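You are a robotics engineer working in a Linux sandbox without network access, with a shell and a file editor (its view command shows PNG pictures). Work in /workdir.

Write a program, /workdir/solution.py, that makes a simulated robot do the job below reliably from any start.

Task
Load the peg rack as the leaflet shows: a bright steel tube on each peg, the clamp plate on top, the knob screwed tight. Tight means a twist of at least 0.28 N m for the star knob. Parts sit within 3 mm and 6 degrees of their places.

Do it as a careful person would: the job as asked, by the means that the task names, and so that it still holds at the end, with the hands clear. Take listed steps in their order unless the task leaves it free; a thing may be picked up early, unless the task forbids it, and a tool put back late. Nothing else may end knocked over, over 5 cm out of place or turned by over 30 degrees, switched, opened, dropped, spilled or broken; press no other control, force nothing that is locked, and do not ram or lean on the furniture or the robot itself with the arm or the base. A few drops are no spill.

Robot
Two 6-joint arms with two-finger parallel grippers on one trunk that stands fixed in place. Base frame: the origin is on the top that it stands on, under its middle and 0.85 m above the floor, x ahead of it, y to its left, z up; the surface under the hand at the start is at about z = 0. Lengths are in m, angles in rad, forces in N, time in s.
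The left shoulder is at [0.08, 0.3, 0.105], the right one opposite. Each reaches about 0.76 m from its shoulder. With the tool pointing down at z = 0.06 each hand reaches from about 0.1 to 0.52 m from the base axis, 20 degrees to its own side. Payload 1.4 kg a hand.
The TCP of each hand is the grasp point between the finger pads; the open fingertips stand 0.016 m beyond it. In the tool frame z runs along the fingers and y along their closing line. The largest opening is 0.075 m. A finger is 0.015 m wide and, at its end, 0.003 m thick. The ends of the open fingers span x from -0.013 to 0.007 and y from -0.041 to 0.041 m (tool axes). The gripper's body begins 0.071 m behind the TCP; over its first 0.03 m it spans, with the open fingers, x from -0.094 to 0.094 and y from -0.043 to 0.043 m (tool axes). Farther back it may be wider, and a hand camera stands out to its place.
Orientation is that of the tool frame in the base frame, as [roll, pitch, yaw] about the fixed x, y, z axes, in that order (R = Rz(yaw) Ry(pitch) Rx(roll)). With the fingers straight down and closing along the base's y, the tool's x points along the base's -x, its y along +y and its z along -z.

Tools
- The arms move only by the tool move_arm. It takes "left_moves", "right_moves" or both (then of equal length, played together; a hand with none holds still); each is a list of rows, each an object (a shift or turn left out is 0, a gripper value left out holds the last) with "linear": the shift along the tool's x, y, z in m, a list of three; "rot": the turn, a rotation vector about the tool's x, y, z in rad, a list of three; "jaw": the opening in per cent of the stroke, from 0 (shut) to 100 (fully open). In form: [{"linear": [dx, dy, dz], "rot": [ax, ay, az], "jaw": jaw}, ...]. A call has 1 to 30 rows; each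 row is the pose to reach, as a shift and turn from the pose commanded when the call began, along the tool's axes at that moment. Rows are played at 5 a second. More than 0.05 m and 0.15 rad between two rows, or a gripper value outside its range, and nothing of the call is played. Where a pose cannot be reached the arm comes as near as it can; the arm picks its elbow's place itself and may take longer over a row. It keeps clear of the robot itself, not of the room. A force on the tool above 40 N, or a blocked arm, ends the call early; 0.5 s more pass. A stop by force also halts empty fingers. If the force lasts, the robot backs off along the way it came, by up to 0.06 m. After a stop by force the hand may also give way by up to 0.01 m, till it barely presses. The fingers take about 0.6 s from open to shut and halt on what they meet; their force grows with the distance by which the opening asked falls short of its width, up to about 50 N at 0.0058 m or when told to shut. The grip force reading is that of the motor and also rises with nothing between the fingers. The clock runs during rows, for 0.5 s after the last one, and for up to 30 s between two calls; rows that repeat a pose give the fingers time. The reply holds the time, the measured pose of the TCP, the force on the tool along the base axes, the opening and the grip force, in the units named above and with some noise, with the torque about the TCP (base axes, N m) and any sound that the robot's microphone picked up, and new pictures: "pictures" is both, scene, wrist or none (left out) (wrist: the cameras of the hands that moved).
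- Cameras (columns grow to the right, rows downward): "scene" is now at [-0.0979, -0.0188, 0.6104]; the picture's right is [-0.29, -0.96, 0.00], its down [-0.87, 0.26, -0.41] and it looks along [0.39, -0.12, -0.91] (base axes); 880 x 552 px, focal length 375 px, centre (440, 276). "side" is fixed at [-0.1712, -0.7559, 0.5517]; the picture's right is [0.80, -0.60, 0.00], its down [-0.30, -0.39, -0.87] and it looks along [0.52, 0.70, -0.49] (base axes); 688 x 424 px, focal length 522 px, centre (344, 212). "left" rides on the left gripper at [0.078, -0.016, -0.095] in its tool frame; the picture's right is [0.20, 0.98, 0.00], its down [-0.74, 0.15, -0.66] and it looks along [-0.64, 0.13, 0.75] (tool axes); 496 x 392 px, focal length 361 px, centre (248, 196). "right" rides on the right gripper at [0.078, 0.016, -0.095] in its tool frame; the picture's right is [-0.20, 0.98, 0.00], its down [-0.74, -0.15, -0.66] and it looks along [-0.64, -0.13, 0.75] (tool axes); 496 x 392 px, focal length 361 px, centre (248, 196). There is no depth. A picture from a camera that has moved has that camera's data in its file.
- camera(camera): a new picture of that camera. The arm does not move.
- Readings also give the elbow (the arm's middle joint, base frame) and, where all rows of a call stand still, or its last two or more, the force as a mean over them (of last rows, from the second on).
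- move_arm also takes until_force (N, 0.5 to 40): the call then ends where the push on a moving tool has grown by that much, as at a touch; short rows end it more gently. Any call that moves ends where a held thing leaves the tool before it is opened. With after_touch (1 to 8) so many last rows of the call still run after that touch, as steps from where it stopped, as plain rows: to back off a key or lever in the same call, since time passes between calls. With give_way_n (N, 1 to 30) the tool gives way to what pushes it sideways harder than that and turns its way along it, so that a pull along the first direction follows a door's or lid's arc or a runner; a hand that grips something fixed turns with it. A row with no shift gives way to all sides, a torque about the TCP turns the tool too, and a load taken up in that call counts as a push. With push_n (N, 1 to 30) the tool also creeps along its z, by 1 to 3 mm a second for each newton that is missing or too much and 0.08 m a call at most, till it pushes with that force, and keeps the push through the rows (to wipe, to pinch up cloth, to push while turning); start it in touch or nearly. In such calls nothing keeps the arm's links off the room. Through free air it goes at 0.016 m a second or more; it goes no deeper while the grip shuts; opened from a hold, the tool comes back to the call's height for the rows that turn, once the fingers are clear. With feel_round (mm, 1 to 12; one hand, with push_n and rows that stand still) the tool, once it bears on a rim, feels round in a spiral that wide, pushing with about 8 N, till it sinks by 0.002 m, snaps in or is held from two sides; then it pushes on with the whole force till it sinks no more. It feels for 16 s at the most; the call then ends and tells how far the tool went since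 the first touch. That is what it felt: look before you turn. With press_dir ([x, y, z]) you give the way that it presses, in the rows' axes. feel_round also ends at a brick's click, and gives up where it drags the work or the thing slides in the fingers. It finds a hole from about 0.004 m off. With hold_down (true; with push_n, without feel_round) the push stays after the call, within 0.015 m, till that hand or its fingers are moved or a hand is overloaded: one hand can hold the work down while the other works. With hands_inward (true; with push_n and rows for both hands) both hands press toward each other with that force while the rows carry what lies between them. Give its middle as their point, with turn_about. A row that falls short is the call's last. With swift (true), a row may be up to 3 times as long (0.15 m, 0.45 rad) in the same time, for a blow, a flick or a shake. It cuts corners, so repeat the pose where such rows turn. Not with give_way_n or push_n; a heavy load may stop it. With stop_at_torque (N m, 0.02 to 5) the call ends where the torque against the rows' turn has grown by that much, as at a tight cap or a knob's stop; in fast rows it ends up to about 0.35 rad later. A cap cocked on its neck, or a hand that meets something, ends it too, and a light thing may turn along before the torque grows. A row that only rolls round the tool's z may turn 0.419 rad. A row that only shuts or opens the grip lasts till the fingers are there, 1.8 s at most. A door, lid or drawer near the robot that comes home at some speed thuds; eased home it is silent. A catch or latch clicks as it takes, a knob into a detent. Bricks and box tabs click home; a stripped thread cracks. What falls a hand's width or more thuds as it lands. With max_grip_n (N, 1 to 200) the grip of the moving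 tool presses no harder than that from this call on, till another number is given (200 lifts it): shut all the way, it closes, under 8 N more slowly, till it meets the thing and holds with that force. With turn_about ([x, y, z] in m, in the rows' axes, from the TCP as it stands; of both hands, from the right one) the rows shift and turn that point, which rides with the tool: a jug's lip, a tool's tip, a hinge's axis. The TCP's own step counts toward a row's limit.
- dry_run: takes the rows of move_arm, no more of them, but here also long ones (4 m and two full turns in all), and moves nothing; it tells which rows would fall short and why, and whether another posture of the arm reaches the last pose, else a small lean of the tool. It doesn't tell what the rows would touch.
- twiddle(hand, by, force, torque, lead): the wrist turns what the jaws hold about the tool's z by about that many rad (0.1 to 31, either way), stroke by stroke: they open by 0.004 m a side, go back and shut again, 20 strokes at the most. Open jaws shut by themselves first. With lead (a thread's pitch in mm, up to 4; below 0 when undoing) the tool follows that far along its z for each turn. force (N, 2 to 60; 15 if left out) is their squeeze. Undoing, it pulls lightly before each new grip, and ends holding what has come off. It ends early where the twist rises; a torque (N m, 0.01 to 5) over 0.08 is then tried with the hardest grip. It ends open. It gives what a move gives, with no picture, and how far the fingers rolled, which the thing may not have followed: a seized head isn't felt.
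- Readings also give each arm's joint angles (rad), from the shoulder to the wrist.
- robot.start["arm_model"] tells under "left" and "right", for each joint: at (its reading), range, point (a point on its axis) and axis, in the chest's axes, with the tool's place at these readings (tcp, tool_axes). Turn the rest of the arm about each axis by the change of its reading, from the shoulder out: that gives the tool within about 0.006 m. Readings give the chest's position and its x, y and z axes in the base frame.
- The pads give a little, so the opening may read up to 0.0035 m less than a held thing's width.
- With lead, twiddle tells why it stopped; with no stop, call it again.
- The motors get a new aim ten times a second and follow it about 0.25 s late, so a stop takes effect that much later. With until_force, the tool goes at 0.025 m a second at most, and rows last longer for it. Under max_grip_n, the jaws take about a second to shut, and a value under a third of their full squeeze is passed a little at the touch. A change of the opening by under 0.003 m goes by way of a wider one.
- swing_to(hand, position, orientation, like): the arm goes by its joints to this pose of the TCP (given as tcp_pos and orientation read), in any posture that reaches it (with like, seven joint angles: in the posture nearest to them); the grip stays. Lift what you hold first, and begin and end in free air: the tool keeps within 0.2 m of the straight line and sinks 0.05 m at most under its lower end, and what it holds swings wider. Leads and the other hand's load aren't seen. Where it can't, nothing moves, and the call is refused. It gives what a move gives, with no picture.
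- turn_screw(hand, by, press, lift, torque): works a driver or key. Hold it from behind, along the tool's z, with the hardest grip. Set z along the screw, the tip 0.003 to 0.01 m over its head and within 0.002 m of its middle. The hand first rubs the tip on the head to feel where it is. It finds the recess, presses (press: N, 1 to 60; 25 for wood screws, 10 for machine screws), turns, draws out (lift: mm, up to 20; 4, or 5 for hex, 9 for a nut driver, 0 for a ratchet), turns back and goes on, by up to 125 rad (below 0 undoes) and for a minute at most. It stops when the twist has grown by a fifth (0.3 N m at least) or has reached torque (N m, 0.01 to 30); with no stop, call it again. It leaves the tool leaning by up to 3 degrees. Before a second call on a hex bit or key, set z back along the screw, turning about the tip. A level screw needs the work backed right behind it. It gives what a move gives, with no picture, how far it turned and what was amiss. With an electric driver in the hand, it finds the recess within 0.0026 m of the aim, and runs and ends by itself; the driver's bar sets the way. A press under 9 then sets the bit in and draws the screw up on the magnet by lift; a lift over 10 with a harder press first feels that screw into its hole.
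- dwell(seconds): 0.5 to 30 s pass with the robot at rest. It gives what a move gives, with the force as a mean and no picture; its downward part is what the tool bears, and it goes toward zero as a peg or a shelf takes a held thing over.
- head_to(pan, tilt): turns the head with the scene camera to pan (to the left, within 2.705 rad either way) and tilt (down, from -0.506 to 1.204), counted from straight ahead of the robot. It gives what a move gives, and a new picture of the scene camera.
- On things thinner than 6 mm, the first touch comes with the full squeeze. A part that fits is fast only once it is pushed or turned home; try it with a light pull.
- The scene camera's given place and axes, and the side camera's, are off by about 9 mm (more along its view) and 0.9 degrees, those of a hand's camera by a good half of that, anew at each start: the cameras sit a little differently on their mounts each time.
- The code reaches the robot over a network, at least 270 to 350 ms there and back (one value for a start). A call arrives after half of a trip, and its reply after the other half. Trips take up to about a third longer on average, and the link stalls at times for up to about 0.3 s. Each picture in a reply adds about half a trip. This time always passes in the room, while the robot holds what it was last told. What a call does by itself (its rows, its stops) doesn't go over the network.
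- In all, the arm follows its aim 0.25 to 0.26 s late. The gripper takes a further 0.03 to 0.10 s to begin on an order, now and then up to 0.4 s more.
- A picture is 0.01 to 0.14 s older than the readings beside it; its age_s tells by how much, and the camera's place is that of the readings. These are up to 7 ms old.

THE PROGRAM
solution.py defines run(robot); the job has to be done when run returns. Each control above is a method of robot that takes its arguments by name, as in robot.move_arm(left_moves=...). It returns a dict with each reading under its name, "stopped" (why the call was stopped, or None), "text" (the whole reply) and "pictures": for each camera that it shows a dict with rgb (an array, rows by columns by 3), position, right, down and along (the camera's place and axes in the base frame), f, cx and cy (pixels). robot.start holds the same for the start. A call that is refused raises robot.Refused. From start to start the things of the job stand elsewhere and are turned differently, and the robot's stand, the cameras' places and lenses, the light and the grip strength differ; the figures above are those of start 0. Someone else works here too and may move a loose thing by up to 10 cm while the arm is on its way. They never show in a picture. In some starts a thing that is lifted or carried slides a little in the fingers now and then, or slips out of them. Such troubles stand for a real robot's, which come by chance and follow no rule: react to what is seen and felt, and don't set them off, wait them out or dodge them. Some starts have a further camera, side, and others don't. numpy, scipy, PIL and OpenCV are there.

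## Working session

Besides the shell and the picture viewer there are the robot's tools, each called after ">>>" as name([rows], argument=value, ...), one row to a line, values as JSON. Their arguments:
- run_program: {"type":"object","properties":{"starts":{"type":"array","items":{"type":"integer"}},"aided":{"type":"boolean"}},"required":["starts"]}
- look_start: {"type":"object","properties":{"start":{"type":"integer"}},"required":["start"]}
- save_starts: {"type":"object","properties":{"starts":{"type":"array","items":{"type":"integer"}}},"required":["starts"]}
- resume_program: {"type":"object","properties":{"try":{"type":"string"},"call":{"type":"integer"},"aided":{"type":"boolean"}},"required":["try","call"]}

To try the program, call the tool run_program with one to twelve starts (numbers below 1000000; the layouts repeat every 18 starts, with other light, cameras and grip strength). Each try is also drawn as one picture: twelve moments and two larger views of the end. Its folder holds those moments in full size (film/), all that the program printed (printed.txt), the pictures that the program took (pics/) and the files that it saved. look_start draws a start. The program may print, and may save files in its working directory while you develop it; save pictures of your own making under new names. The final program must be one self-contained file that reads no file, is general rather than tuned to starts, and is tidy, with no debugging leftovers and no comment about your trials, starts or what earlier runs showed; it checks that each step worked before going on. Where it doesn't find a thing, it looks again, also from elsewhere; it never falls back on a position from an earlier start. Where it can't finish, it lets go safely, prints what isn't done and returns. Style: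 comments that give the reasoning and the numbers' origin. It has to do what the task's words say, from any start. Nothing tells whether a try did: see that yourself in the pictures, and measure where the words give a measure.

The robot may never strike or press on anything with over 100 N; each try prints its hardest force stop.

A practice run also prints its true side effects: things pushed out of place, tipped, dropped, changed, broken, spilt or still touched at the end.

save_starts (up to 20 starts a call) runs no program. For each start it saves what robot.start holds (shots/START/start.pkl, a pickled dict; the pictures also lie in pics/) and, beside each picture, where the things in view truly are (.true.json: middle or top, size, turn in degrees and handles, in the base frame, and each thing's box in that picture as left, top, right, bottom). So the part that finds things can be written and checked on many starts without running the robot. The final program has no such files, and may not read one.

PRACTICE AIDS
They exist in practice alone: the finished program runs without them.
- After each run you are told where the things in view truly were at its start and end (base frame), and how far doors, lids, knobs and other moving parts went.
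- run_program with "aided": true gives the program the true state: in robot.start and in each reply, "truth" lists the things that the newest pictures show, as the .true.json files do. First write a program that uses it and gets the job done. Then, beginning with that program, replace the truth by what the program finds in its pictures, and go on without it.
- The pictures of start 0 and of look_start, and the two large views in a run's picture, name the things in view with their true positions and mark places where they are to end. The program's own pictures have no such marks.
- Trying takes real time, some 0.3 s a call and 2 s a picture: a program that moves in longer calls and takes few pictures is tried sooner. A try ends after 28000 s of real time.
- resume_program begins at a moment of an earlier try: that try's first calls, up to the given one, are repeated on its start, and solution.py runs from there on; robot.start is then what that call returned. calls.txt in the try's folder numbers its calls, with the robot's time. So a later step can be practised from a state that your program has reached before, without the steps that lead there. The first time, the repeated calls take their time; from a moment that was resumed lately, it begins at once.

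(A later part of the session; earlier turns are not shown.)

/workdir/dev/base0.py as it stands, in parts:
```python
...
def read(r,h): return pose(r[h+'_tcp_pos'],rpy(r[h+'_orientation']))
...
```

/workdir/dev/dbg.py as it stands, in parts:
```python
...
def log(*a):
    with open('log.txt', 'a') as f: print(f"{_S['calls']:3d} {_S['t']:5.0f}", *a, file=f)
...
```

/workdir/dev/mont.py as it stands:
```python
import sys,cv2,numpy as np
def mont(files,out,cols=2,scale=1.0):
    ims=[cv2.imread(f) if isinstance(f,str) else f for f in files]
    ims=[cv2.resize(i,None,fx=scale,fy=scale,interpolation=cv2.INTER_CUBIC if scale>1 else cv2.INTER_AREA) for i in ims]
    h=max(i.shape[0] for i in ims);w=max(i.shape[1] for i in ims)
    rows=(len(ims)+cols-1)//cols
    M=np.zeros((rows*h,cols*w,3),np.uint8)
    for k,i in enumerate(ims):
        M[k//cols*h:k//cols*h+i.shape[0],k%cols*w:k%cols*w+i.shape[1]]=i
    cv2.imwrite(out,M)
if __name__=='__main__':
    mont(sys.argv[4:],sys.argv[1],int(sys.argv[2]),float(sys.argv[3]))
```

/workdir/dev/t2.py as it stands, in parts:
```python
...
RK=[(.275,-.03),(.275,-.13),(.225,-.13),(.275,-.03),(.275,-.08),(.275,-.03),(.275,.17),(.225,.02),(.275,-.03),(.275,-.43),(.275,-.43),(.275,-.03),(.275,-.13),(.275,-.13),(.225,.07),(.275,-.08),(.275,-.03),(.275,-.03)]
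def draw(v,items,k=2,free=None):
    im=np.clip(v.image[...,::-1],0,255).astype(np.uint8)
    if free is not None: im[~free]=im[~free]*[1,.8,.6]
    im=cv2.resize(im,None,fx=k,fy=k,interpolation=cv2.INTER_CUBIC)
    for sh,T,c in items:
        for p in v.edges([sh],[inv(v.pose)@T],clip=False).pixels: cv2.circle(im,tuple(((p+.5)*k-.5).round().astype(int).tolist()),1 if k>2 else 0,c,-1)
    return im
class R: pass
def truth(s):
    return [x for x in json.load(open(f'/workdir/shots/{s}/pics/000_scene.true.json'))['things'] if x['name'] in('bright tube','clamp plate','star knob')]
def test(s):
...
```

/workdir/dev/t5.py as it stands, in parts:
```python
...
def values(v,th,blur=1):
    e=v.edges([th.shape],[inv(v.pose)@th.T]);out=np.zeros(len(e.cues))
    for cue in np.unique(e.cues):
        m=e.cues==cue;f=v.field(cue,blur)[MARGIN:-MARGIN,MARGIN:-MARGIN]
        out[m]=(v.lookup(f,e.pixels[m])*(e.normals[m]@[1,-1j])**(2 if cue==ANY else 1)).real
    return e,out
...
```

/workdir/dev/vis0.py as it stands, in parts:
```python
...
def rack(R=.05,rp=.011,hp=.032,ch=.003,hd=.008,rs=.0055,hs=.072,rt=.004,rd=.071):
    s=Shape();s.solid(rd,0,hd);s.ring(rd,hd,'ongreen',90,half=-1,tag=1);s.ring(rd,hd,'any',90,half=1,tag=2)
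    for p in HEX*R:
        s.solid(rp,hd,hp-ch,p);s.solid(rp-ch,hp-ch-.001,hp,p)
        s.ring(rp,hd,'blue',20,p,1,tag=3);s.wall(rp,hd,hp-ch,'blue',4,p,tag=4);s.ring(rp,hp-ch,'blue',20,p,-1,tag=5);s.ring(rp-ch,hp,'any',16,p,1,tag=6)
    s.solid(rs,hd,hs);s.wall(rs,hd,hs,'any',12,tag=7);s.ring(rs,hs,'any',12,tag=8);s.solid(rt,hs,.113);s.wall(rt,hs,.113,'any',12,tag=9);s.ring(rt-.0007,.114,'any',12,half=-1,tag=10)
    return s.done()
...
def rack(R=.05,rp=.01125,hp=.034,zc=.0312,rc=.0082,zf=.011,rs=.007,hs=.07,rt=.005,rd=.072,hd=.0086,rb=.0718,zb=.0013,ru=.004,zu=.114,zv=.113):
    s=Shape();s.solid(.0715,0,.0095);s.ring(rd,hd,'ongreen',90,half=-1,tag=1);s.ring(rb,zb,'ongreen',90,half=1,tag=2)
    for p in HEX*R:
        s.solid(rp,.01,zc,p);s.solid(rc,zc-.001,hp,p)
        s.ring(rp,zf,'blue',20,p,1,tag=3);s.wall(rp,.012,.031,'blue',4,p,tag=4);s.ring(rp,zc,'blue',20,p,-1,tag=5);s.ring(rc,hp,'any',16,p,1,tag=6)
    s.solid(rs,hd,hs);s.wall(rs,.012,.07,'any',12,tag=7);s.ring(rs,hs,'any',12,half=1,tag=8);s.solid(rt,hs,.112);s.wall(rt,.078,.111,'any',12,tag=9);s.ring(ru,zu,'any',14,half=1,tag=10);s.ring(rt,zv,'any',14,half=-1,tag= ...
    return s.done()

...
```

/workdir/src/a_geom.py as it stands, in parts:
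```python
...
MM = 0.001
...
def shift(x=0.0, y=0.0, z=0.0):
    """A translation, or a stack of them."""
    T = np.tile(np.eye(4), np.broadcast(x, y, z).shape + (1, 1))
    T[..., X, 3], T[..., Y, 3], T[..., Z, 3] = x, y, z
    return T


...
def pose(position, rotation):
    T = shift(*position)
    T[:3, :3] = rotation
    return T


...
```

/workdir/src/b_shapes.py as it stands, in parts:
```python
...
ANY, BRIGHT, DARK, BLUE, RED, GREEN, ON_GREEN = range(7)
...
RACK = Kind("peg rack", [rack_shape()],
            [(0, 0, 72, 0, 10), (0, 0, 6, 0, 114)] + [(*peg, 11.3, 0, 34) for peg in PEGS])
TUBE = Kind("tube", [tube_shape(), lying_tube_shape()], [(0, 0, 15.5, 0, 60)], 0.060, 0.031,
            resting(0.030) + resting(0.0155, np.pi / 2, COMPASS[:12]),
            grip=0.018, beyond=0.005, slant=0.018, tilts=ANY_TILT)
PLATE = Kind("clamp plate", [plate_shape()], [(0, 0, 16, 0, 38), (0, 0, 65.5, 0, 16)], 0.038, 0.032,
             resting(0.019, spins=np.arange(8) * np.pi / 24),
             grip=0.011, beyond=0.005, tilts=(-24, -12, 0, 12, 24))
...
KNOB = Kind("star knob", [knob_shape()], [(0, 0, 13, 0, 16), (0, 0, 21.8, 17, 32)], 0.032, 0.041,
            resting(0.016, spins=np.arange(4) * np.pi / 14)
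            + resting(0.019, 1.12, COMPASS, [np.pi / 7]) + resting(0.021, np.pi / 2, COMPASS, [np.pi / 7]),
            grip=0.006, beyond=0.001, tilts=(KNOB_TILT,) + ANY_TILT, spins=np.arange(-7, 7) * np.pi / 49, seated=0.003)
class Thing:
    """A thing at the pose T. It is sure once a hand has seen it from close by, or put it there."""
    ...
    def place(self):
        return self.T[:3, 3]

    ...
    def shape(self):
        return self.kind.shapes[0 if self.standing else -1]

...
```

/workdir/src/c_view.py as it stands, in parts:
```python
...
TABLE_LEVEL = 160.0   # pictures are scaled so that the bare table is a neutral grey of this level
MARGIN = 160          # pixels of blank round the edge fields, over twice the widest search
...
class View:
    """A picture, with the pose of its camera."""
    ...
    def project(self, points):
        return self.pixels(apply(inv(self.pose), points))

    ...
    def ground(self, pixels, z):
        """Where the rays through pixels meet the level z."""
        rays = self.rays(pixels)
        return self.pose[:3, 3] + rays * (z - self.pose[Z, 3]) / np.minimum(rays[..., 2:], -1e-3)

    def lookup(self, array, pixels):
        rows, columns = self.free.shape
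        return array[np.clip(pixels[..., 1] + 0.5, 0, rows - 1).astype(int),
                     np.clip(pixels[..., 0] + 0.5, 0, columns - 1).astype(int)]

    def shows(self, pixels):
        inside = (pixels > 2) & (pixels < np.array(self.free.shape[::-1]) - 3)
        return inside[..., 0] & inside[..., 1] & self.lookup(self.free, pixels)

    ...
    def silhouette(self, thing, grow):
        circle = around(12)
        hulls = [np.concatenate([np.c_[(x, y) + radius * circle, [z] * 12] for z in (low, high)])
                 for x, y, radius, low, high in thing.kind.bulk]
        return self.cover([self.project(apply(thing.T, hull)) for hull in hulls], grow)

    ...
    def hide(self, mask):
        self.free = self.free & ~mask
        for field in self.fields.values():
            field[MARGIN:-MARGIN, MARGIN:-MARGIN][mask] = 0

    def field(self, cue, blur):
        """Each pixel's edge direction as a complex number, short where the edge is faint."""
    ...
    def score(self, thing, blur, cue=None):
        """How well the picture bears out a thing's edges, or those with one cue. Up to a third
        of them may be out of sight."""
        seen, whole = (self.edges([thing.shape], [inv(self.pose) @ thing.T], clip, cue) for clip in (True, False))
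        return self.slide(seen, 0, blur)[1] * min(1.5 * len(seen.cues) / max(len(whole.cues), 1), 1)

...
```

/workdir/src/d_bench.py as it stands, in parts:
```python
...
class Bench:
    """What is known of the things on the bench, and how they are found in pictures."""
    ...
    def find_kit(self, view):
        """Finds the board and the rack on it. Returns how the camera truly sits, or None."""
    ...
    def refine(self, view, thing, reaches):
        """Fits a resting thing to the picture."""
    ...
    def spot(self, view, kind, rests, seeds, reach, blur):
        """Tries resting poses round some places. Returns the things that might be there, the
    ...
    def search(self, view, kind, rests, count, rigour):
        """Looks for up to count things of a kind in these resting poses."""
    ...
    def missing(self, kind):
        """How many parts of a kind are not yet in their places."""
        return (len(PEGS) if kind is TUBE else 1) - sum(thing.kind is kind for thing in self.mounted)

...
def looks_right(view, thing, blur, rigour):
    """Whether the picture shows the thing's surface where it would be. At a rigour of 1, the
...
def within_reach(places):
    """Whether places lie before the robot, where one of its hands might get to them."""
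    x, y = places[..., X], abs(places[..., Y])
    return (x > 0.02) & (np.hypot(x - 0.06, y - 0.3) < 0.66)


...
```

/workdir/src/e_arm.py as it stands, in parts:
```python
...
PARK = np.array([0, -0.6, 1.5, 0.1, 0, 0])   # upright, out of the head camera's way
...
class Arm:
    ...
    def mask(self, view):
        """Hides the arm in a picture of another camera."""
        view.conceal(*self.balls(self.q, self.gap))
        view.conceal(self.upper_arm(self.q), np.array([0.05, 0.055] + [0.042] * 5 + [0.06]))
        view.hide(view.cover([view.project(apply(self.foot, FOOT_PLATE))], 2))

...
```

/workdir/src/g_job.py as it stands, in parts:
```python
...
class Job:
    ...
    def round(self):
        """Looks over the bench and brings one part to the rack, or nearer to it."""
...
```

View /workdir/v/m.png

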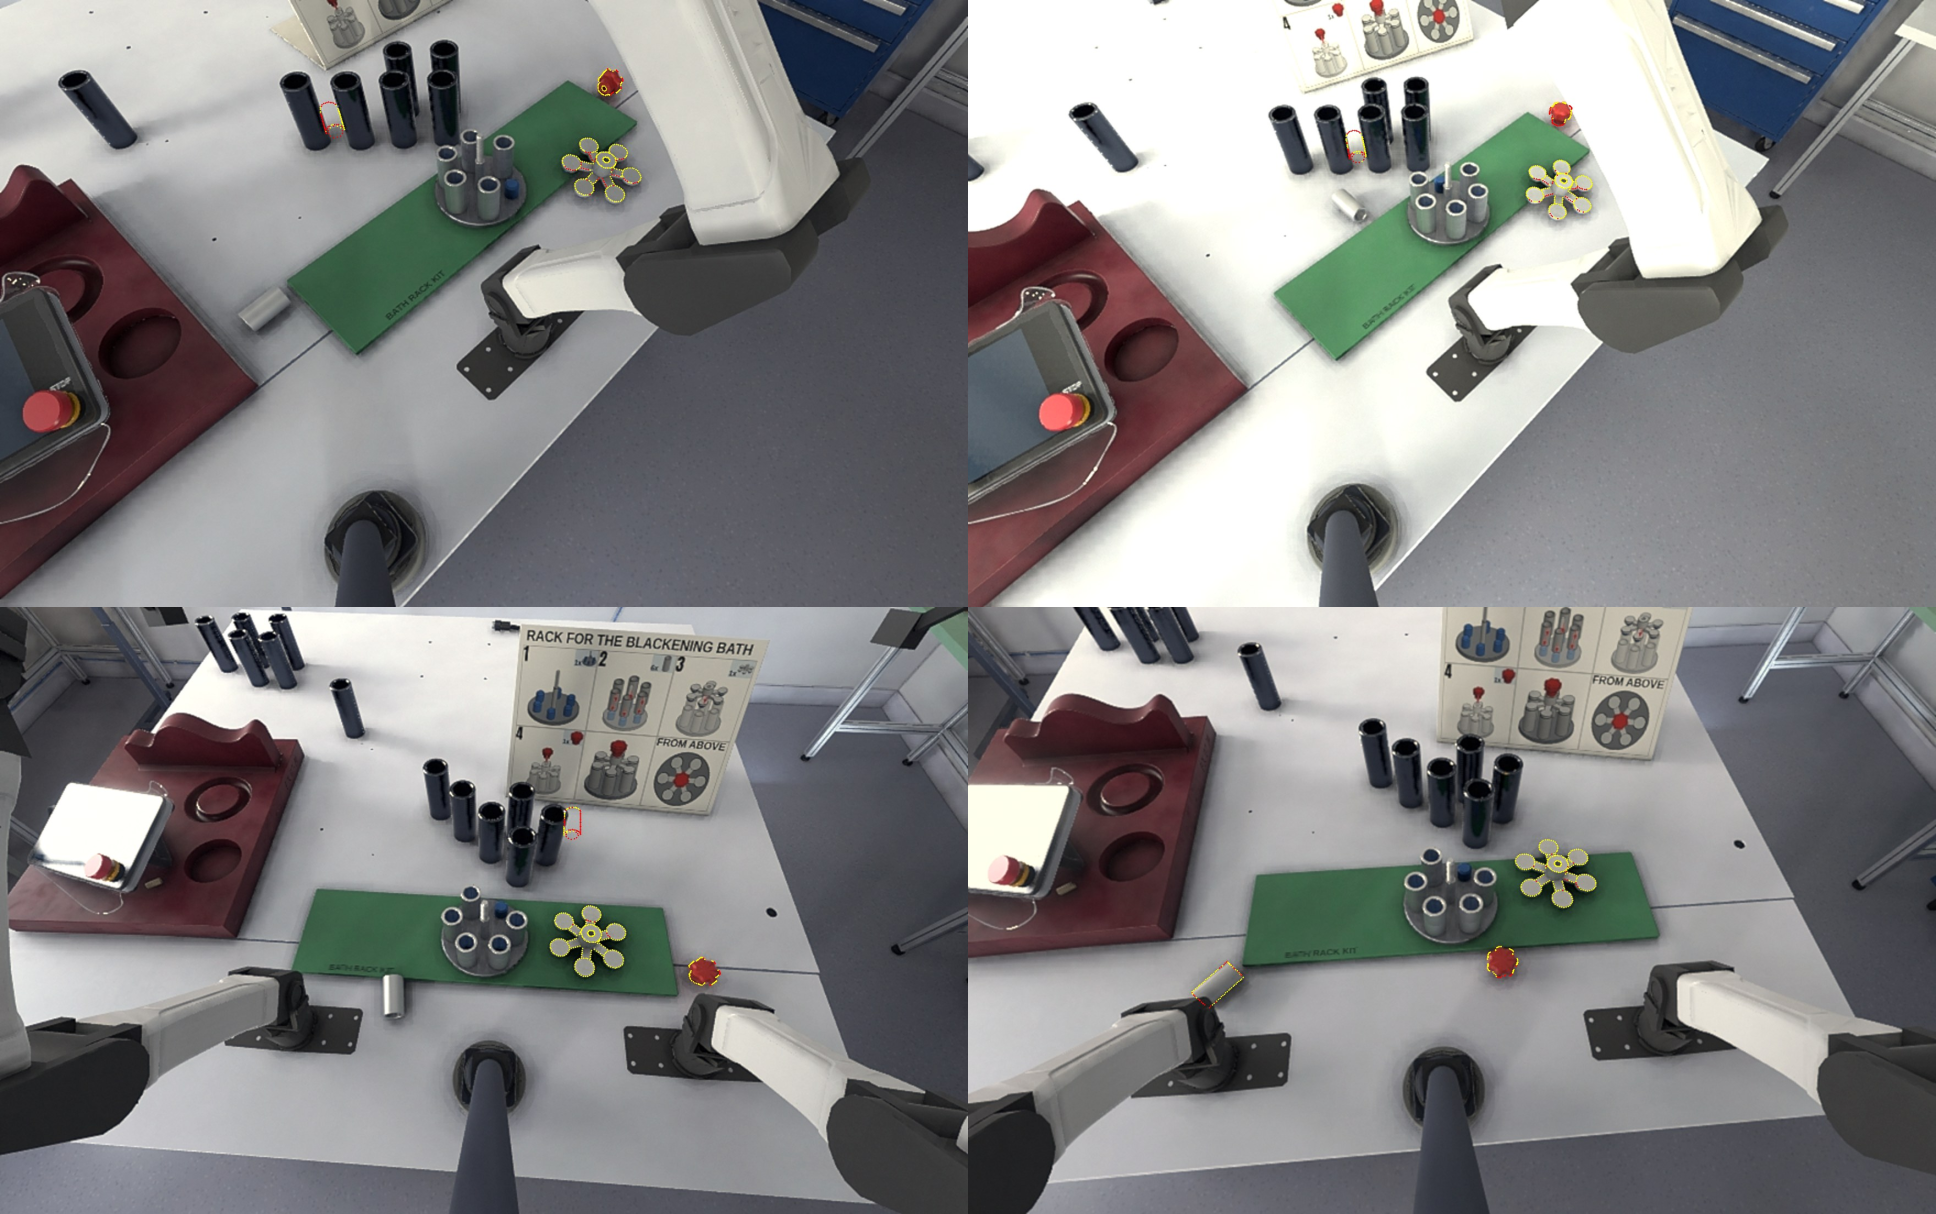

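```bash
cd /workdir; cat dev/util.py; python3 - <<'E'
import pickle,glob,json
S=pickle.load(open('runs/024_start27/shots.pkl','rb'))
from collections import Counter
print(Counter(s['name'] for s in S))
s=[s for s in S if s['name']=='survey'][-1]
for t in s['truth']:
    if 'tube' in t['name'] and 'bright' in t['name']: print(t)
print(len(glob.glob('runs/*/shots.pkl')), sorted(set(d.split('/')[1][:3] for d in glob.glob('runs/*/shots.pkl'))))
E
ls shots | wc -l; df -h /workdir | tail -1
```

```text
import json,glob,cv2,numpy as np
def loadpic(f):
    d=json.load(open(f[:-4]+'.json'));d={k:np.array(v) if isinstance(v,list) else v for k,v in d.items()};d['rgb']=cv2.imread(f)[...,::-1].copy();return d
Counter({'sight': 18, 'head': 14, 'survey': 13, 'again': 13, 'scan': 2})
{'name': 'bright tube', 'centre': [0.318, -0.454, 0.052], 'size': [0.031, 0.031, 0.06], 'yaw': -65.0, 'tilt': 0, 'foot_top_z': [0.022, 0.082]}
{'name': 'bright tube', 'centre': [0.333, -0.074, 0.016], 'size': [0.031, 0.031, 0.06], 'yaw': -177.0, 'tilt': 90, 'foot_top_z': [-0.005, 0.036]}
{'name': 'bright tube', 'centre': [0.275, -0.48, 0.052], 'size': [0.031, 0.031, 0.06], 'yaw': -110.0, 'tilt': 0, 'foot_top_z': [0.022, 0.082]}
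{'name': 'bright tube', 'centre': [0.318, -0.404, 0.052], 'size': [0.031, 0.031, 0.06], 'yaw': 9.0, 'tilt': 0, 'foot_top_z': [0.022, 0.082]}
{'name': 'bright tube', 'centre': [0.275, -0.38, 0.052], 'size': [0.031, 0.031, 0.06], 'yaw': 10.0, 'tilt': 0, 'foot_top_z': [0.022, 0.082]}
{'name': 'bright tube', 'centre': [0.232, -0.404, 0.052], 'size': [0.031, 0.031, 0.06], 'yaw': 70.0, 'tilt': 0, 'foot_top_z': [0.022, 0.082]}
38 ['008', '009', '010', '011', '012', '013', '014', '015', '016', '017', '018', '019', '020', '021', '023', '024']
54
/dev/vda        252G  5.4G   76G   7% /
```

```bash
cd /workdir; cat > dev/t19.py <<'E'
import pickle,glob,re,sys,numpy as np
# which failed looks had a real part near?
for d in sorted(glob.glob('/workdir/runs/%s_*'%sys.argv[1])):
    S=pickle.load(open(d+'/shots.pkl','rb'));L=open(d+'/log.txt').read().split('\n')
    bad=[int(l.split()[0]) for l in L if 'not where' in l or 'does not rest' in l]
    for s in S:
        if s['name']=='again' and s['call'] in bad:
            name,T=s['extra'][3];nm={'tube':'bright tube'}.get(name,name)
            c=[(np.linalg.norm(np.array(t['centre'])-T[:3,3]),t) for t in s['truth'] or [] if t['name']==nm]
            dd,t=min(c,key=lambda e:e[0]) if c else (9,dict(tilt=-1,centre=0))
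            l=[x for x in L if x.split()[:1]==[str(s['call'])] and 'again True' in x]
            print(d[-7:],s['call'],name,T[:3,3].round(3),'L' if T[2,2]<.9 else 'S','true d',round(dd*1000),'tilt',t['tilt'],re.sub(' +',' ',l[0][20:90].replace('array','')) if l else '')
E
python3 dev/t19.py 024
```

```text
start18 37 tube [0.347 0.139 0.042] S true d 49 tilt 0  [(0.33, ([ 17.8, 5.3, -26.3]), ([-0.02, 1. , -0. ]))]
start18 104 tube [0.321 0.188 0.027] L true d 16 tilt 0  [(0.82, ([ 1. , -1.4, 15.4]), ([-0. , -0.01, 1. ]))]
start19 317 star knob [ 0.148 -0.393  0.019] L true d 10 tilt 0  [(0.95, ([ 6.9, 5.3, -1.6]), ([0., 0., 1.]))]
start19 347 star knob [ 0.152 -0.393  0.019] L true d 12 tilt 0  [(0.95, ([ 2.8, 3.6, -2.6]), ([0., 0., 1.]))]
start20 50 tube [0.27  0.023 0.042] S true d 70 tilt 0  []
start20 156 tube [0.283 0.145 0.041] S true d 69 tilt 90  [(0.3, ([ -9.1, 31.7, -12.9]), ([ 0.65, 0.76, -0. ]))]
start20 180 tube [ 0.524 -0.05   0.017] L true d 181 tilt 90  [(0.37, ([-13.5, 15.2, -1.9]), ([-0.91, 0.42, 0. ]))]
start25 159 tube [0.114 0.158 0.016] L true d 4 tilt 90  [(0.35, ([9.8, 1.6, 0.4]), ([ 0.98, 0.18, -0.01]))]
start25 213 tube [ 0.479 -0.137  0.015] L true d 279 tilt 0  []
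start25 228 tube [ 0.497 -0.069  0.016] L true d 258 tilt 0  []
start25 239 tube [ 0.11  -0.001  0.015] L true d 80 tilt 0  [(0.34, ([-1.8, 13.5, -0.1]), ([-0.01, 1. , -0. ]))]
start27 109 tube [ 0.58  -0.358  0.016] L true d 268 tilt 0  [(0.39, ([ 20.5, -23.1, 2.4]), ([0.54, 0.84, 0. ]))]
start27 116 tube [ 0.231 -0.781  0.016] L true d 307 tilt 0  [(0.39, ([-7.7, 18.3, -1. ]), ([1. , 0.01, 0. ]))]
start27 128 tube [ 0.568 -0.547  0.017] L true d 269 tilt 0  []
start28 89 tube [ 0.333 -0.289  0.042] S true d 84 tilt 90  []
start28 94 tube [ 0.322 -0.133  0.042] S true d 80 tilt 90  []
start28 98 tube [ 0.399 -0.14   0.015] L true d 81 tilt 90  []
start28 158 tube [ 0.52  -0.416  0.016] L true d 149 tilt 90  [(0.39, ([-21.1, -0.7, -1.6]), ([-0.68, 0.74, 0. ]))]
start28 165 tube [ 0.169 -0.316  0.015] L true d 115 tilt 180  []
start28 172 tube [ 0.519 -0.529  0.016] L true d 239 tilt 0  []
start28 177 tube [ 0.412 -0.402  0.017] L true d 84 tilt 90  []
start32 13 tube [0.353 0.216 0.031] S true d 84 tilt 0  []
start32 123 tube [0.257 0.448 0.019] L true d 16 tilt 90  [(0.39, ([ 4.7, 7.9, -3.2]), ([ 0.28, 0.96, -0. ]))]
start34 34 tube [ 0.084 -0.051  0.03 ] S true d 15 tilt 0  []
start34 157 tube [ 0.176 -0.042  0.015] L true d 68 tilt 0  [(0.31, ([ 1.2, -16. , -0.1]), ([-0.22, 0.98, -0. ]))]
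start34 163 tube [ 0.181 -0.077  0.015] L true d 67 tilt 0  [(0.37, ([ 3.2, 16.7, -0.1]), ([-0.03, 1. , 0. ]))]
```

```bash
cd /workdir; cat > dev/t20.py <<'E'
# gather pictures with loose tubes for offline work -> dev/lying.pkl
import pickle,glob,sys,numpy as np,cv2
D=[]
for d in sorted(glob.glob('/workdir/runs/02[0-9]_*')):
    try:S=pickle.load(open(d+'/shots.pkl','rb'))
    except: continue
    seen=set()
    for s in S:
        if s['name'] in('again','survey','scan') and s['truth'] and 'pose' in s:
            ly=[t for t in s['truth'] if t['name']=='bright tube' and 30<t['tilt']<150]
            key=(s['name'],tuple(tuple(np.round(t['centre'],2)) for t in ly))
            if s['name']=='survey' and key in seen: continue
            seen.add(key)
            if ly or s['name']!='again': D.append(dict(s,run=d.split('/')[-1]))
from collections import Counter
print(Counter(s['name'] for s in D))
pickle.dump(D,open('/workdir/dev/lying.pkl','wb'))
def crop(s,t,n=110):
    p=s['pic'];P=np.linalg.inv(s['pose']);c=P[:3,:3]@t['centre']+P[:3,3];u=c[:2]/c[2]*p['f']+[p['cx'],p['cy']];r=.06/c[2]*p['f']
    if not(10<u[0]<p['rgb'].shape[1]-10 and 10<u[1]<p['rgb'].shape[0]-10): return
    k=n/(2*r);return cv2.warpAffine(p['rgb'][...,::-1],np.array([[k,0,n/2-k*u[0]],[0,k,n/2-k*u[1]]]),(n,n),flags=cv2.INTER_AREA)
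sys.path.insert(0,'/workdir/dev');from mont import mont
H=[crop(s,t) for s in D if s['name']=='survey' for t in s['truth'] if t['name']=='bright tube' and 30<t['tilt']<150]
W=[crop(s,t) for s in D if s['name']!='survey' for t in s['truth'] if t['name']=='bright tube' and 30<t['tilt']<150]
H=[h for h in H if h is not None];W=[h for h in W if h is not None];print(len(H),len(W))
mont(H[:48]+W[::max(1,len(W)//64)][:64],'/workdir/v/m.png',16)
E
rm -f v/m.png; python3 dev/t20.py
```

```text
Counter({'again': 281, 'survey': 44, 'scan': 5})
50 187
```

View /workdir/v/m.png

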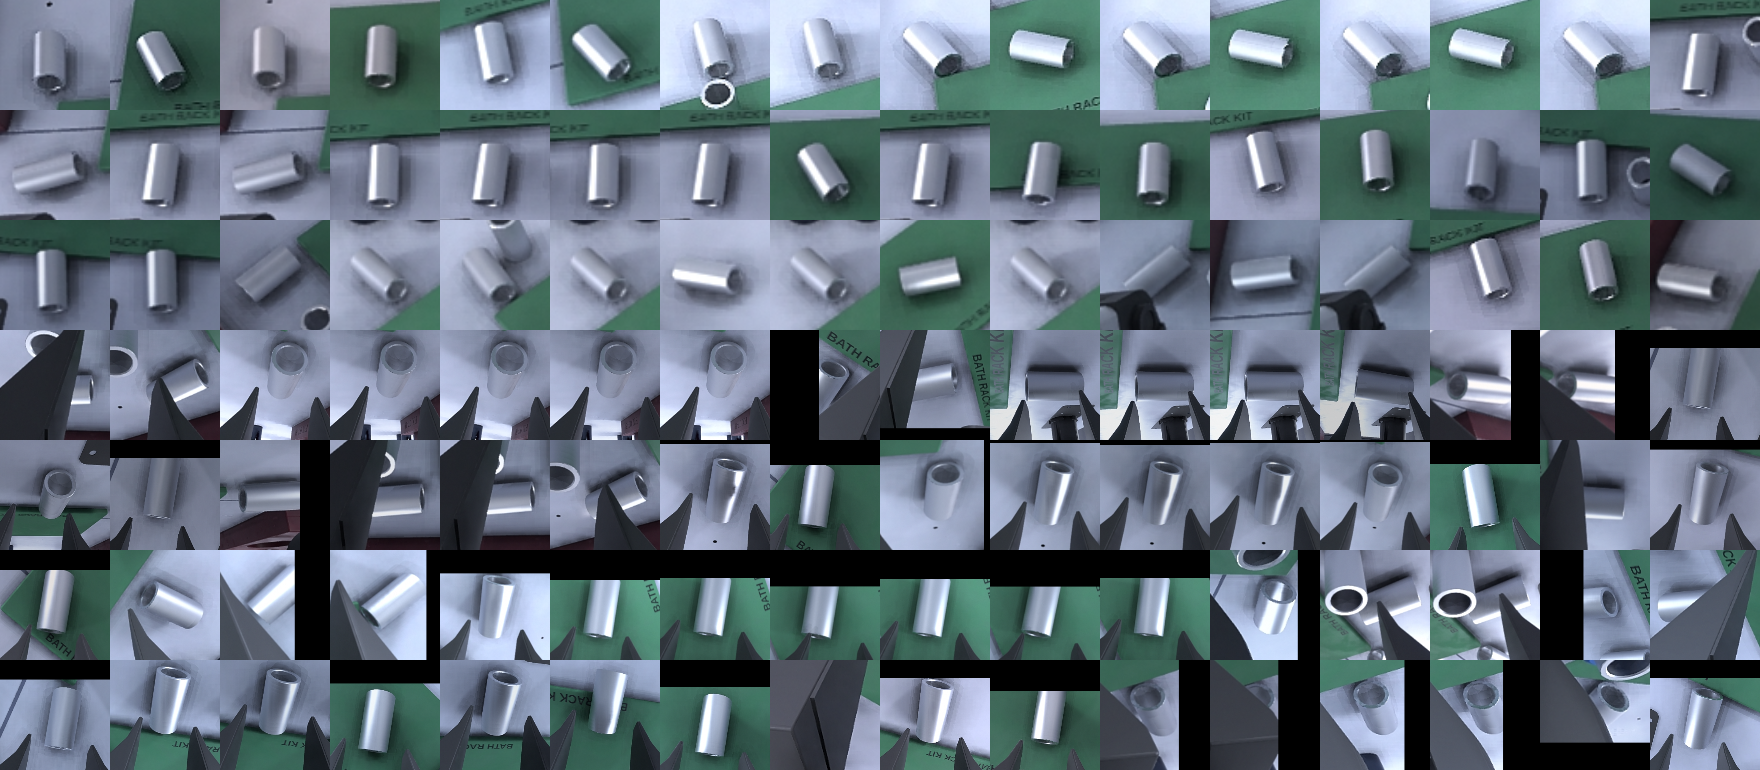

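```bash
cd /workdir; cat dev/t9.py | head -60; cat dev/mock.py | head -30
```

```text
from t2 import *
import cProfile
def mock(run,s,k=1):
    r=R();r.start=pickle.load(open(f'/workdir/shots/{s}/start.pkl','rb'));j=Job(r)
    H=[x for x in pickle.load(open(f'/workdir/runs/{run}/shots.pkl','rb')) if x['name']=='head']
    v=View(H[k]['pic']);b=j.bench;N=b.find_kit(v);v.pose=v.pose@N
    for a in j.arms:a.q=a.aim=PARK.copy();a.mask(v)
    robot=~v.free;t=time.time();b.follow_rack(v);t1=time.time()
    b.loose=b.look_over(v);t2=time.time();b.map_clutter(v,robot);print('times',np.diff([t,t1,t2,time.time()]))
    return j,v
def play(j):
    b=j.bench
    for a in j.arms:
        for k in range(3):
            q=viewpoint(b,a,b.rack.place+[0,0,.03])
            if q is not None: a.viewpoints.append(q)
        print(a.hand,[a.tool(q)[2,3].round(3) for q in a.viewpoints])
    while b.missing(KNOB):
        t=time.time();slots=j.open_slots();kind=slots[0].kind;things=[x for x in b.loose if x.kind is kind]
        if not things: print('no',kind.name);b.mounted.append(Thing(kind,slots[0].T));continue
        try: p=choose(b,j.arms,things,slots)
        except Setback as e: print(e);b.mounted.append(Thing(kind,slots[0].T));b.loose.remove(things[0]);continue
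        print(kind.name[:4],p.arm.hand[0],p.thing.place,p.thing.T[:3,2].round(1),'->' if p.slot.on_rack else 'SPARE',p.slot.T[:3,3],p.slot.T[:3,2].round(1) if not p.slot.on_rack else '',p.info,round(time.time()-t,1))
        b.loose.remove(p.thing);(b.mounted if p.slot.on_rack else b.loose).append(Thing(kind,p.slot.T))
if __name__=='__main__':
  for run in sys.argv[1:]:
    print('==',run);play(mock(run,int(run.split('start')[1])%18)[0])
import sys,json,time,glob,pickle,os
sys.path.insert(0,'/workdir/dev');os.chdir('/tmp')
from util import loadpic
from mont import mont
exec(open('/workdir/solution.py').read())
log=lambda *a:print(*a)
RK=[(.275,-.03),(.275,-.13),(.225,-.13),(.275,-.03),(.275,-.08),(.275,-.03),(.275,.17),(.225,.02),(.275,-.03),(.275,-.43),(.275,-.43),(.275,-.03),(.275,-.13),(.275,-.13),(.225,.07),(.275,-.08),(.275,-.03),(.275,-.03)]
class R: pass
def mockjob(s,pic):
    r=R();r.start=pickle.load(open(f'/workdir/shots/{s}/start.pkl','rb'));j=Job(r);v=View(loadpic(pic));N=j.bench.find_kit(v);v.pose=v.pose@N
    _S['truth']=json.load(open(f'/workdir/shots/{s}/pics/000_scene.true.json'))['things'];j.bench.loose=from_truth(j)
    t=time.time();j.bench.map_clutter(v);print('clutter',time.time()-t)
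    for a in j.arms:a.q=PARK.copy()
    return j,v
if __name__=='__main__':
    j,v=mockjob(7,'/workdir/runs/005_start7/pics/007_scene.png');b=j.bench
    H=b.taken.sum(2)*CELL;cv2.imwrite('/workdir/v/a.png',cv2.resize(cv2.applyColorMap((H[::-1,::-1]*900).clip(0,255).astype(np.uint8),cv2.COLORMAP_JET),None,fx=4,fy=4,interpolation=0))
    for a in j.arms:
        for roll in (0,1.3,-1.3):
            q=j.viewpoint(a,b.rack.place+[0,0,.03],roll,.22);print(a.hand,q,a.tool(q)[:3,3]);t=time.time();p=route(b,a,q,STROKE);print(len(p),time.time()-t);a.q=q
    for k in range(8):
        t=time.time();kind,slots=j.open_slots();things=[x for x in b.loose if x.kind is kind];p=best_plan(b,j.arms,things,list(slots.values()))
        if p is None or p.cost>3: print('relay; direct',p and p.info);p=j.relay(things,list(slots.values()))
        print(kind.name,p.arm.hand,p.thing.place,p.thing.T[2,2].round(1),p.slot.T[:3,3],p.info,p.over_part,p.over_slot,round(time.time()-t,1))
        b.loose.remove(p.thing);p.arm.q=p.over_part;route(b,p.arm,p.over_slot,kind.width,load_balls(kind,inv(p.grip)))
        key=next((k for k,s in slots.items() if s is p.slot),None)
        if key is None: b.loose.append(Thing(kind,p.slot.T));continue
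        b.mounted.append(Thing(kind,p.slot.T))
        if kind is TUBE:j.filled.add(key)
        else:j.plate_on=True
```

>>> save_starts(starts=[54,55,56,57,58,61,63,64,65,67,68,70,71,72,73,74,75,76,79,81])

```text
shots/54: start.pkl, pics/000_scene.true.json, pics/000_right.true.json, pics/000_left.true.json, pics/000_side.true.json
shots/55: start.pkl, pics/000_scene.true.json, pics/000_right.true.json, pics/000_left.true.json, pics/000_side.true.json
shots/56: start.pkl, pics/000_scene.true.json, pics/000_right.true.json, pics/000_left.true.json, pics/000_side.true.json
shots/57: start.pkl, pics/000_scene.true.json, pics/000_right.true.json, pics/000_left.true.json, pics/000_side.true.json
shots/58: start.pkl, pics/000_scene.true.json, pics/000_right.true.json, pics/000_left.true.json, pics/000_side.true.json
shots/61: start.pkl, pics/000_scene.true.json, pics/000_right.true.json, pics/000_left.true.json, pics/000_side.true.json
shots/63: start.pkl, pics/000_scene.true.json, pics/000_right.true.json, pics/000_left.true.json, pics/000_side.true.json
shots/64: start.pkl, pics/000_scene.true.json, pics/000_right.true.json, pics/000_left.true.json, pics/000_side.true.json
shots/65: start.pkl, pics/000_scene.true.json, pics/000_right.true.json, pics/000_left.true.json, pics/000_side.true.json
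shots/67: start.pkl, pics/000_scene.true.json, pics/000_right.true.json, pics/000_left.true.json, pics/000_side.true.json
shots/68: start.pkl, pics/000_scene.true.json, pics/000_right.true.json, pics/000_left.true.json, pics/000_side.true.json
shots/70: start.pkl, pics/000_scene.true.json, pics/000_right.true.json, pics/000_left.true.json, pics/000_side.true.json
shots/71: start.pkl, pics/000_scene.true.json, pics/000_right.true.json, pics/000_left.true.json, pics/000_side.true.json
shots/72: start.pkl, pics/000_scene.true.json, pics/000_right.true.json, pics/000_left.true.json, pics/000_side.true.json
shots/73: start.pkl, pics/000_scene.true.json, pics/000_right.true.json, pics/000_left.true.json, pics/000_side.true.json
shots/74: start.pkl, pics/000_scene.true.json, pics/000_right.true.json, pics/000_left.true.json, pics/000_side.true.json
shots/75: start.pkl, pics/000_scene.true.json, pics/000_right.true.json, pics/000_left.true.json, pics/000_side.true.json
shots/76: start.pkl, pics/000_scene.true.json, pics/000_right.true.json, pics/000_left.true.json, pics/000_side.true.json
shots/79: start.pkl, pics/000_scene.true.json, pics/000_right.true.json, pics/000_left.true.json, pics/000_side.true.json
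shots/81: start.pkl, pics/000_scene.true.json, pics/000_right.true.json, pics/000_left.true.json, pics/000_side.true.json
```

```bash
cd /workdir/dev; export OMP_NUM_THREADS=1 OPENBLAS_NUM_THREADS=1; cat > t21.py <<'E'
# cache of head pictures with bench: dev/heads.pkl
from t2 import *
out=[]
def job(s):
    r=R();r.start=pickle.load(open(f'/workdir/shots/{s}/start.pkl','rb'));return Job(r),r
for d in sorted(glob.glob('/workdir/runs/02[0-9]_*')):
    try:S=pickle.load(open(d+'/shots.pkl','rb'))
    except: continue
    s0=int(d.split('start')[1]);j,r=job(s0%18);b=j.bench
    H=[x for x in S if x['name']=='head']
    if not H: continue
    if b.find_kit(View(H[0]['pic'])) is None: continue
    off=np.r_[b.rack.place[:2]-RK[s0%18],0];seen=set()
    for s in S:
        if s['name']!='survey' or not s['truth']: continue
        TT=[t for t in s['truth'] if t['name'] in('bright tube','clamp plate','star knob')]
        on=[t for t in TT if norm(np.array(t['centre'][:2])-RK[s0%18])<.06 and t['centre'][2]>.048]
        key=(tuple(tuple(np.round(t['centre'],2)) for t in TT if 30<t['tilt']<150),len(on)>3,len(on)>4,len(on)>5)
        if key in seen: continue
        seen.add(key)
        v=View(s['pic']);v.pose=s['pose']
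        for a in j.arms:a.q=PARK.copy();a.mask(v)
        out.append(dict(id=d.split('/')[-1].replace('start','')+'/%d'%s['call'],s=s0,pic=s['pic'],pose=s['pose'],free=v.free,board=b.board,rack=b.rack.T,
            mounted=[(t['name'],np.array(t['centre'])+off) for t in on],loose=[dict(t,centre=np.array(t['centre'])+off) for t in TT if t not in on]))
print(len(out))
for s in sorted(map(int,__import__('os').listdir('/workdir/shots'))):
    j,r=job(s);b=j.bench;v=View(r.start['pictures']['scene']);N=b.find_kit(v)
    if N is None: continue
    v.pose=v.pose@N;off=np.r_[b.rack.place[:2]-RK[s%18],0]
    for a in j.arms:a.mask(v)
    out.append(dict(id=str(s),s=s,pic=r.start['pictures']['scene'],pose=v.pose,free=v.free,board=b.board,rack=b.rack.T,mounted=[],loose=[dict(t,centre=np.array(t['centre'])+off) for t in truth(s)]))
print(len(out));pickle.dump(out,open('heads.pkl','wb'))
E
time python3 t21.py; python3 - <<'E'
import pickle,numpy as np
D=pickle.load(open('/workdir/dev/heads.pkl','rb'))
P=np.array([t['centre']-h['rack'][:3,3] for h in D for t in h['loose']]);print(P.min(0),P.max(0))
P=np.array([t['centre'] for h in D for t in h['loose']]);print(P.min(0),P.max(0))
E
```

```text
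82
147
[-0.205 -0.371  0.004] [0.212 0.369 0.03 ]
[ 0.08238479 -0.77221188  0.016     ] [0.47407264 0.54080643 0.042     ]
real	0m33.349s
user	0m29.043s
sys	0m3.732s
```

```bash
cd /workdir/dev; export OMP_NUM_THREADS=1 OPENBLAS_NUM_THREADS=1; cat > t22.py <<'E'
from t2 import *
KN={'bright tube':TUBE,'clamp plate':PLATE,'star knob':KNOB}
def setup(h):
    b=Bench();b.board=h['board'];b.rack=Thing(RACK,h['rack']);b.mounted=[Thing(KN[n],shift(*c)) for n,c in h['mounted']]
    v=View(h['pic']);v.pose=h['pose'];v.free=h['free'].copy();return b,v
def lying(t): return 30<t['tilt']<150
if __name__=='__main__':
  D=pickle.load(open('heads.pkl','rb'));part=int(sys.argv[1]);out=[]
  for k,h in list(enumerate(D))[part::2]:
    b,v=setup(h)
    for th in [b.rack]+b.mounted: v.hide(v.silhouette(th,1))
    F=[]
    for kind,rests in (KNOB,KNOB.rests),(PLATE,PLATE.rests),(TUBE,TUBE.rests[:1]):
        n=b.missing(kind);F+=b.search(v,kind,rests,n,1) if n>0 else []
    out.append((k,v.free.copy(),[(f.kind.name,f.T,f.score) for f in F]))
  pickle.dump(out,open(f'/tmp/pre{part}.pkl','wb'))
E
time (python3 t22.py 0 & python3 t22.py 1; wait); python3 - <<'E'
import pickle,numpy as np
D=pickle.load(open('/workdir/dev/heads.pkl','rb'))
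for k,free,F in pickle.load(open('/tmp/pre0.pkl','rb'))+pickle.load(open('/tmp/pre1.pkl','rb')):
    D[k]['free2']=free;D[k]['found']=F
    for n,T,s in F:
        nm={'tube':'bright tube'}.get(n,n)
        c=[(np.linalg.norm(t['centre']-T[:3,3]),t['tilt']) for t in D[k]['loose'] if t['name']==nm]+[(9,0)]
        d,tl=min(c)
        if d>.02 or (30<tl<150)==(T[2,2]>.9): print(D[k]['id'],n,T[:3,3].round(3),round(T[2,2],1),round(s,2),round(d,3),tl)
pickle.dump(D,open('/workdir/dev/heads.pkl','wb'))
E
```

```text
024_19/6 star knob [ 0.148 -0.392  0.019] 0.4 0.7 0.007 0
024_19/230 star knob [ 0.148 -0.393  0.019] 0.4 0.72 0.008 0
024_19/264 star knob [ 0.148 -0.393  0.019] 0.4 0.69 0.008 0
024_20/179 tube [0.282 0.146 0.041] 1.0 0.39 0.076 90
024_20/179 tube [0.293 0.016 0.042] 1.0 0.37 0.076 90
024_20/212 tube [0.286 0.141 0.042] 1.0 0.43 0.069 90
024_28/102 tube [ 0.333 -0.29   0.042] 1.0 0.36 0.084 90
024_28/135 tube [ 0.333 -0.29   0.042] 1.0 0.37 0.084 90
8 star knob [ 0.281 -0.401  0.019] 0.4 0.91 0.009 0
75 star knob [ 0.19  -0.359  0.021] 0.0 0.47 0.007 0
79 star knob [ 0.173 -0.336  0.019] 0.4 0.86 0.006 0
024_19/209 star knob [ 0.148 -0.393  0.019] 0.4 0.71 0.008 0
024_19/247 star knob [ 0.148 -0.393  0.019] 0.4 0.7 0.008 0
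024_19/284 star knob [ 0.148 -0.393  0.019] 0.4 0.71 0.007 0
024_20/155 tube [0.282 0.145 0.041] 1.0 0.38 0.076 90
024_20/155 tube [0.293 0.015 0.042] 1.0 0.37 0.077 90
024_20/200 tube [0.283 0.145 0.041] 1.0 0.36 0.071 90
024_20/225 tube [0.285 0.145 0.041] 1.0 0.39 0.074 90
024_28/88 tube [ 0.333 -0.29   0.042] 1.0 0.37 0.084 90
024_28/118 tube [ 0.333 -0.29   0.042] 1.0 0.37 0.084 90
024_28/156 tube [ 0.333 -0.29   0.042] 1.0 0.35 0.084 90
61 tube [0.281 0.147 0.042] 1.0 0.27 0.076 90
real	5m37.226s
user	10m42.653s
sys	0m3.238s
```

```bash
cd /workdir/dev; export OMP_NUM_THREADS=1 OPENBLAS_NUM_THREADS=1; cat > t23.py <<'E'
from t22 import *
D=pickle.load(open('heads.pkl','rb'))
def crop(v,th,n=130):
    im=draw(v,[(th.shape,th.T,(0,0,255))],3);u=(v.project(th.place[None])[0]*3).astype(int)
    return np.pad(im,((n,n),(n,n),(0,0)))[max(u[1],0)+n//4:max(u[1],0)+7*n//4,max(u[0],0)+n//4:max(u[0],0)+7*n//4]
if __name__=='__main__':
  sc=[];C=[];miss=0
  for h in D:
    b,v=setup(h)
    for n,T,s in h['found']:
        nm={'tube':'bright tube'}.get(n,n)
        d,tl=min([(np.linalg.norm(t['centre']-T[:3,3]),t['tilt']) for t in h['loose'] if t['name']==nm]+[(9,0)])
        if n=='tube' and d<.02: sc.append(s)
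        if n=='tube' and (d>.02 and h['id'] in('024_20/179','024_28/102','61') or d<.02 and s<.42): C.append(crop(v,Thing(TUBE,T)));print(h['id'],round(s,2),round(d,3))
    for t in h['loose']:
        if not lying(t) and v.shows(v.project(t['centre'][None]))[0] and not any(norm(T[:3,3]-t['centre'])<.02 for n,T,s in h['found']):
            miss+=1;print('miss',h['id'],t['name'],t['centre'].round(2));C.append(crop(v,Thing(KN[t['name']],shift(*t['centre']))))
  print(np.percentile(sc,[0,1,5,25,50]),len(sc),miss);mont(C[:36],'/workdir/v/m.png',9)
E
rm -f ../v/m.png; python3 t23.py | tr '\n' ';'
```

```text
024_20/179 0.39 0.076;024_20/179 0.37 0.076;024_28/102 0.36 0.084;61 0.27 0.076;[0.521 0.54  0.583 0.639 0.694] 416 0;
```

View /workdir/v/m.png

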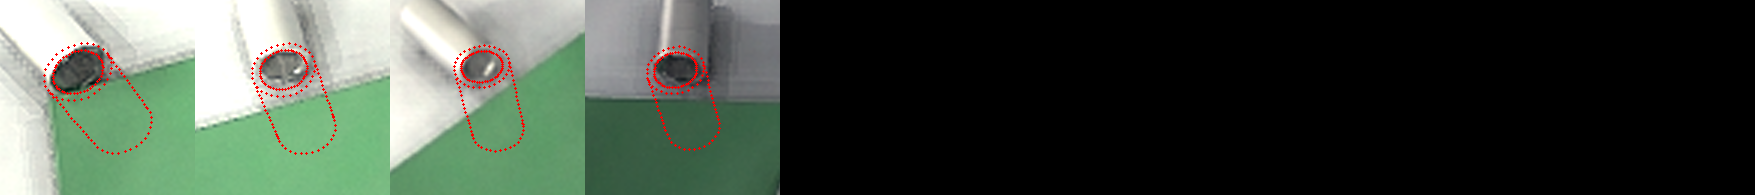

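```bash
cd /workdir/dev; export OMP_NUM_THREADS=1 OPENBLAS_NUM_THREADS=1; cat > t24.py <<'E'
from t22 import *
KK={k.name:k for k in (TUBE,PLATE,KNOB)}
def prep(h):
    b,v=setup(h)
    F=[Thing(KK[n],T) for n,T,s in h['found'] if n!='tube' or s>.47]
    for th in [b.rack]+b.mounted+F: v.hide(v.silhouette(th,1))
    return b,v,F
if __name__=='__main__':
  D=pickle.load(open('heads.pkl','rb'));part=int(sys.argv[1]);out=[]
  for k,h in list(enumerate(D))[part::2]:
    b,v,F=prep(h);blur=1;reach=10
    rows,columns=v.free.shape
    seeds=np.mgrid[reach:columns:2*reach,reach:rows:2*reach].reshape(2,-1).T.astype(float)
    edgy=abs(v.field(ANY,blur)[MARGIN:-MARGIN,MARGIN:-MARGIN])>.5;bright=v.image.min(2)>.7*TABLE_LEVEL
    busy=cv2.blur((edgy&bright).astype(np.float32),(2*reach+9*blur,)*2);seeds=v.ground(seeds[v.lookup(busy,seeds)>.03],.02)
    away=abs(seeds-b.rack.place);seeds=seeds[within_reach(seeds)&(away[:,0]<.3)&(away[:,1]<.55)]
    C=b.spot(v,TUBE,TUBE.rests[1:],seeds,reach,blur);places=[];T=[]
    for th in C:
        if sum(norm(th.place-p)<.025 for p in places)<3 and len(places)<50:
            places.append(th.place.copy());b.refine(v,th,np.array([2,1.5,1,.7]));T.append(th.T)
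    out.append((k,T))
  pickle.dump(out,open(f'/tmp/cand{part}.pkl','wb'))
E
time (python3 t24.py 0 & python3 t24.py 1; wait)
```

```text
real	6m43.084s
user	12m59.354s
sys	0m3.598s
```

```bash
cd /workdir/dev; export OMP_NUM_THREADS=1 OPENBLAS_NUM_THREADS=1; cat > t25.py <<'E'
from t24 import *
D=pickle.load(open('heads.pkl','rb'))
C=dict(pickle.load(open('/tmp/cand0.pkl','rb'))+pickle.load(open('/tmp/cand1.pkl','rb')))
out=[]
for k,h in enumerate(D):
    b,v,F=prep(h);L=[t for t in h['loose'] if lying(t) and t['name']=='bright tube' and v.shows(v.project(t['centre'][None]))[0]]
    for T in C[k]:
        th=Thing(TUBE,T);d,i=min([(norm(t['centre']-th.place),i) for i,t in enumerate(L)]+[(9,-1)])
        # rectified patch: along x across, through the axis
        ax=T[:3,2];ac=np.cross(ax,th.place-v.pose[:3,3]);ac/=norm(ac)
        g=th.place+np.arange(-54,55,2)[:,None,None]*MM*ax+np.arange(-28,29,2)[None,:,None]*MM*ac
        px=v.project(g.reshape(-1,3)).reshape(g.shape[:2]+(2,)).astype(np.float32)
        P=cv2.remap(v.image,px,None,cv2.INTER_LINEAR);ok=v.shows(px)
        cos=ax@(v.pose[:3,3]-th.place)/norm(v.pose[:3,3]-th.place)
        if cos<0:P,ok=P[::-1],ok[::-1]
        out.append(dict(k=k,T=T,d=d,i=i,nL=len(L),P=P,ok=ok,cos=abs(cos),score=v.score(th,1),lr=looks_right(v,th,1,1)))
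pickle.dump(out,open('/tmp/feat.pkl','wb'))
best={}
for o in out:
    if o['d']<.012 and o['score']>best.get((o['k'],o['i']),dict(score=0))['score']: best[o['k'],o['i']]=o
print(len(out),len(best),sum({o['k']:o['nL'] for o in out}.values()))
G=sorted(best.values(),key=lambda o:o['score']);B=sorted([o for o in out if o['d']>.04],key=lambda o:-o['score'])
print(np.round([o['score'] for o in G[:40]],2),sum(not o['lr'] for o in G),np.round([o['score'] for o in B[:400:20]],2))
def im(o):
    P=o['P'].clip(0,255).astype(np.uint8)[...,::-1].copy();P[~o['ok']]=P[~o['ok']]*[1,.6,.3];return np.pad(P,((1,1),(1,1),(0,0)))
mont([im(o) for o in G[:56]+B[:448:8]],'/workdir/v/m.png',28,2)
E
rm -f ../v/m.png; python3 t25.py
```

```text
7350 140 143
[0.22 0.23 0.24 0.34 0.4  0.43 0.46 0.47 0.47 0.48 0.5  0.5  0.51 0.52 0.52 0.52 0.52 0.52 0.52 0.53 0.53 0.54 0.54 0.54 0.54 0.55 0.55 0.55 0.56 0.56 0.57 0.57 0.58
 0.58 0.61 0.64 0.64 0.64 0.65 0.65] 11 [0.74 0.66 0.64 0.63 0.62 0.62 0.61 0.6  0.59 0.59 0.58 0.58 0.57 0.57 0.56 0.56 0.56 0.56 0.55 0.55]
```

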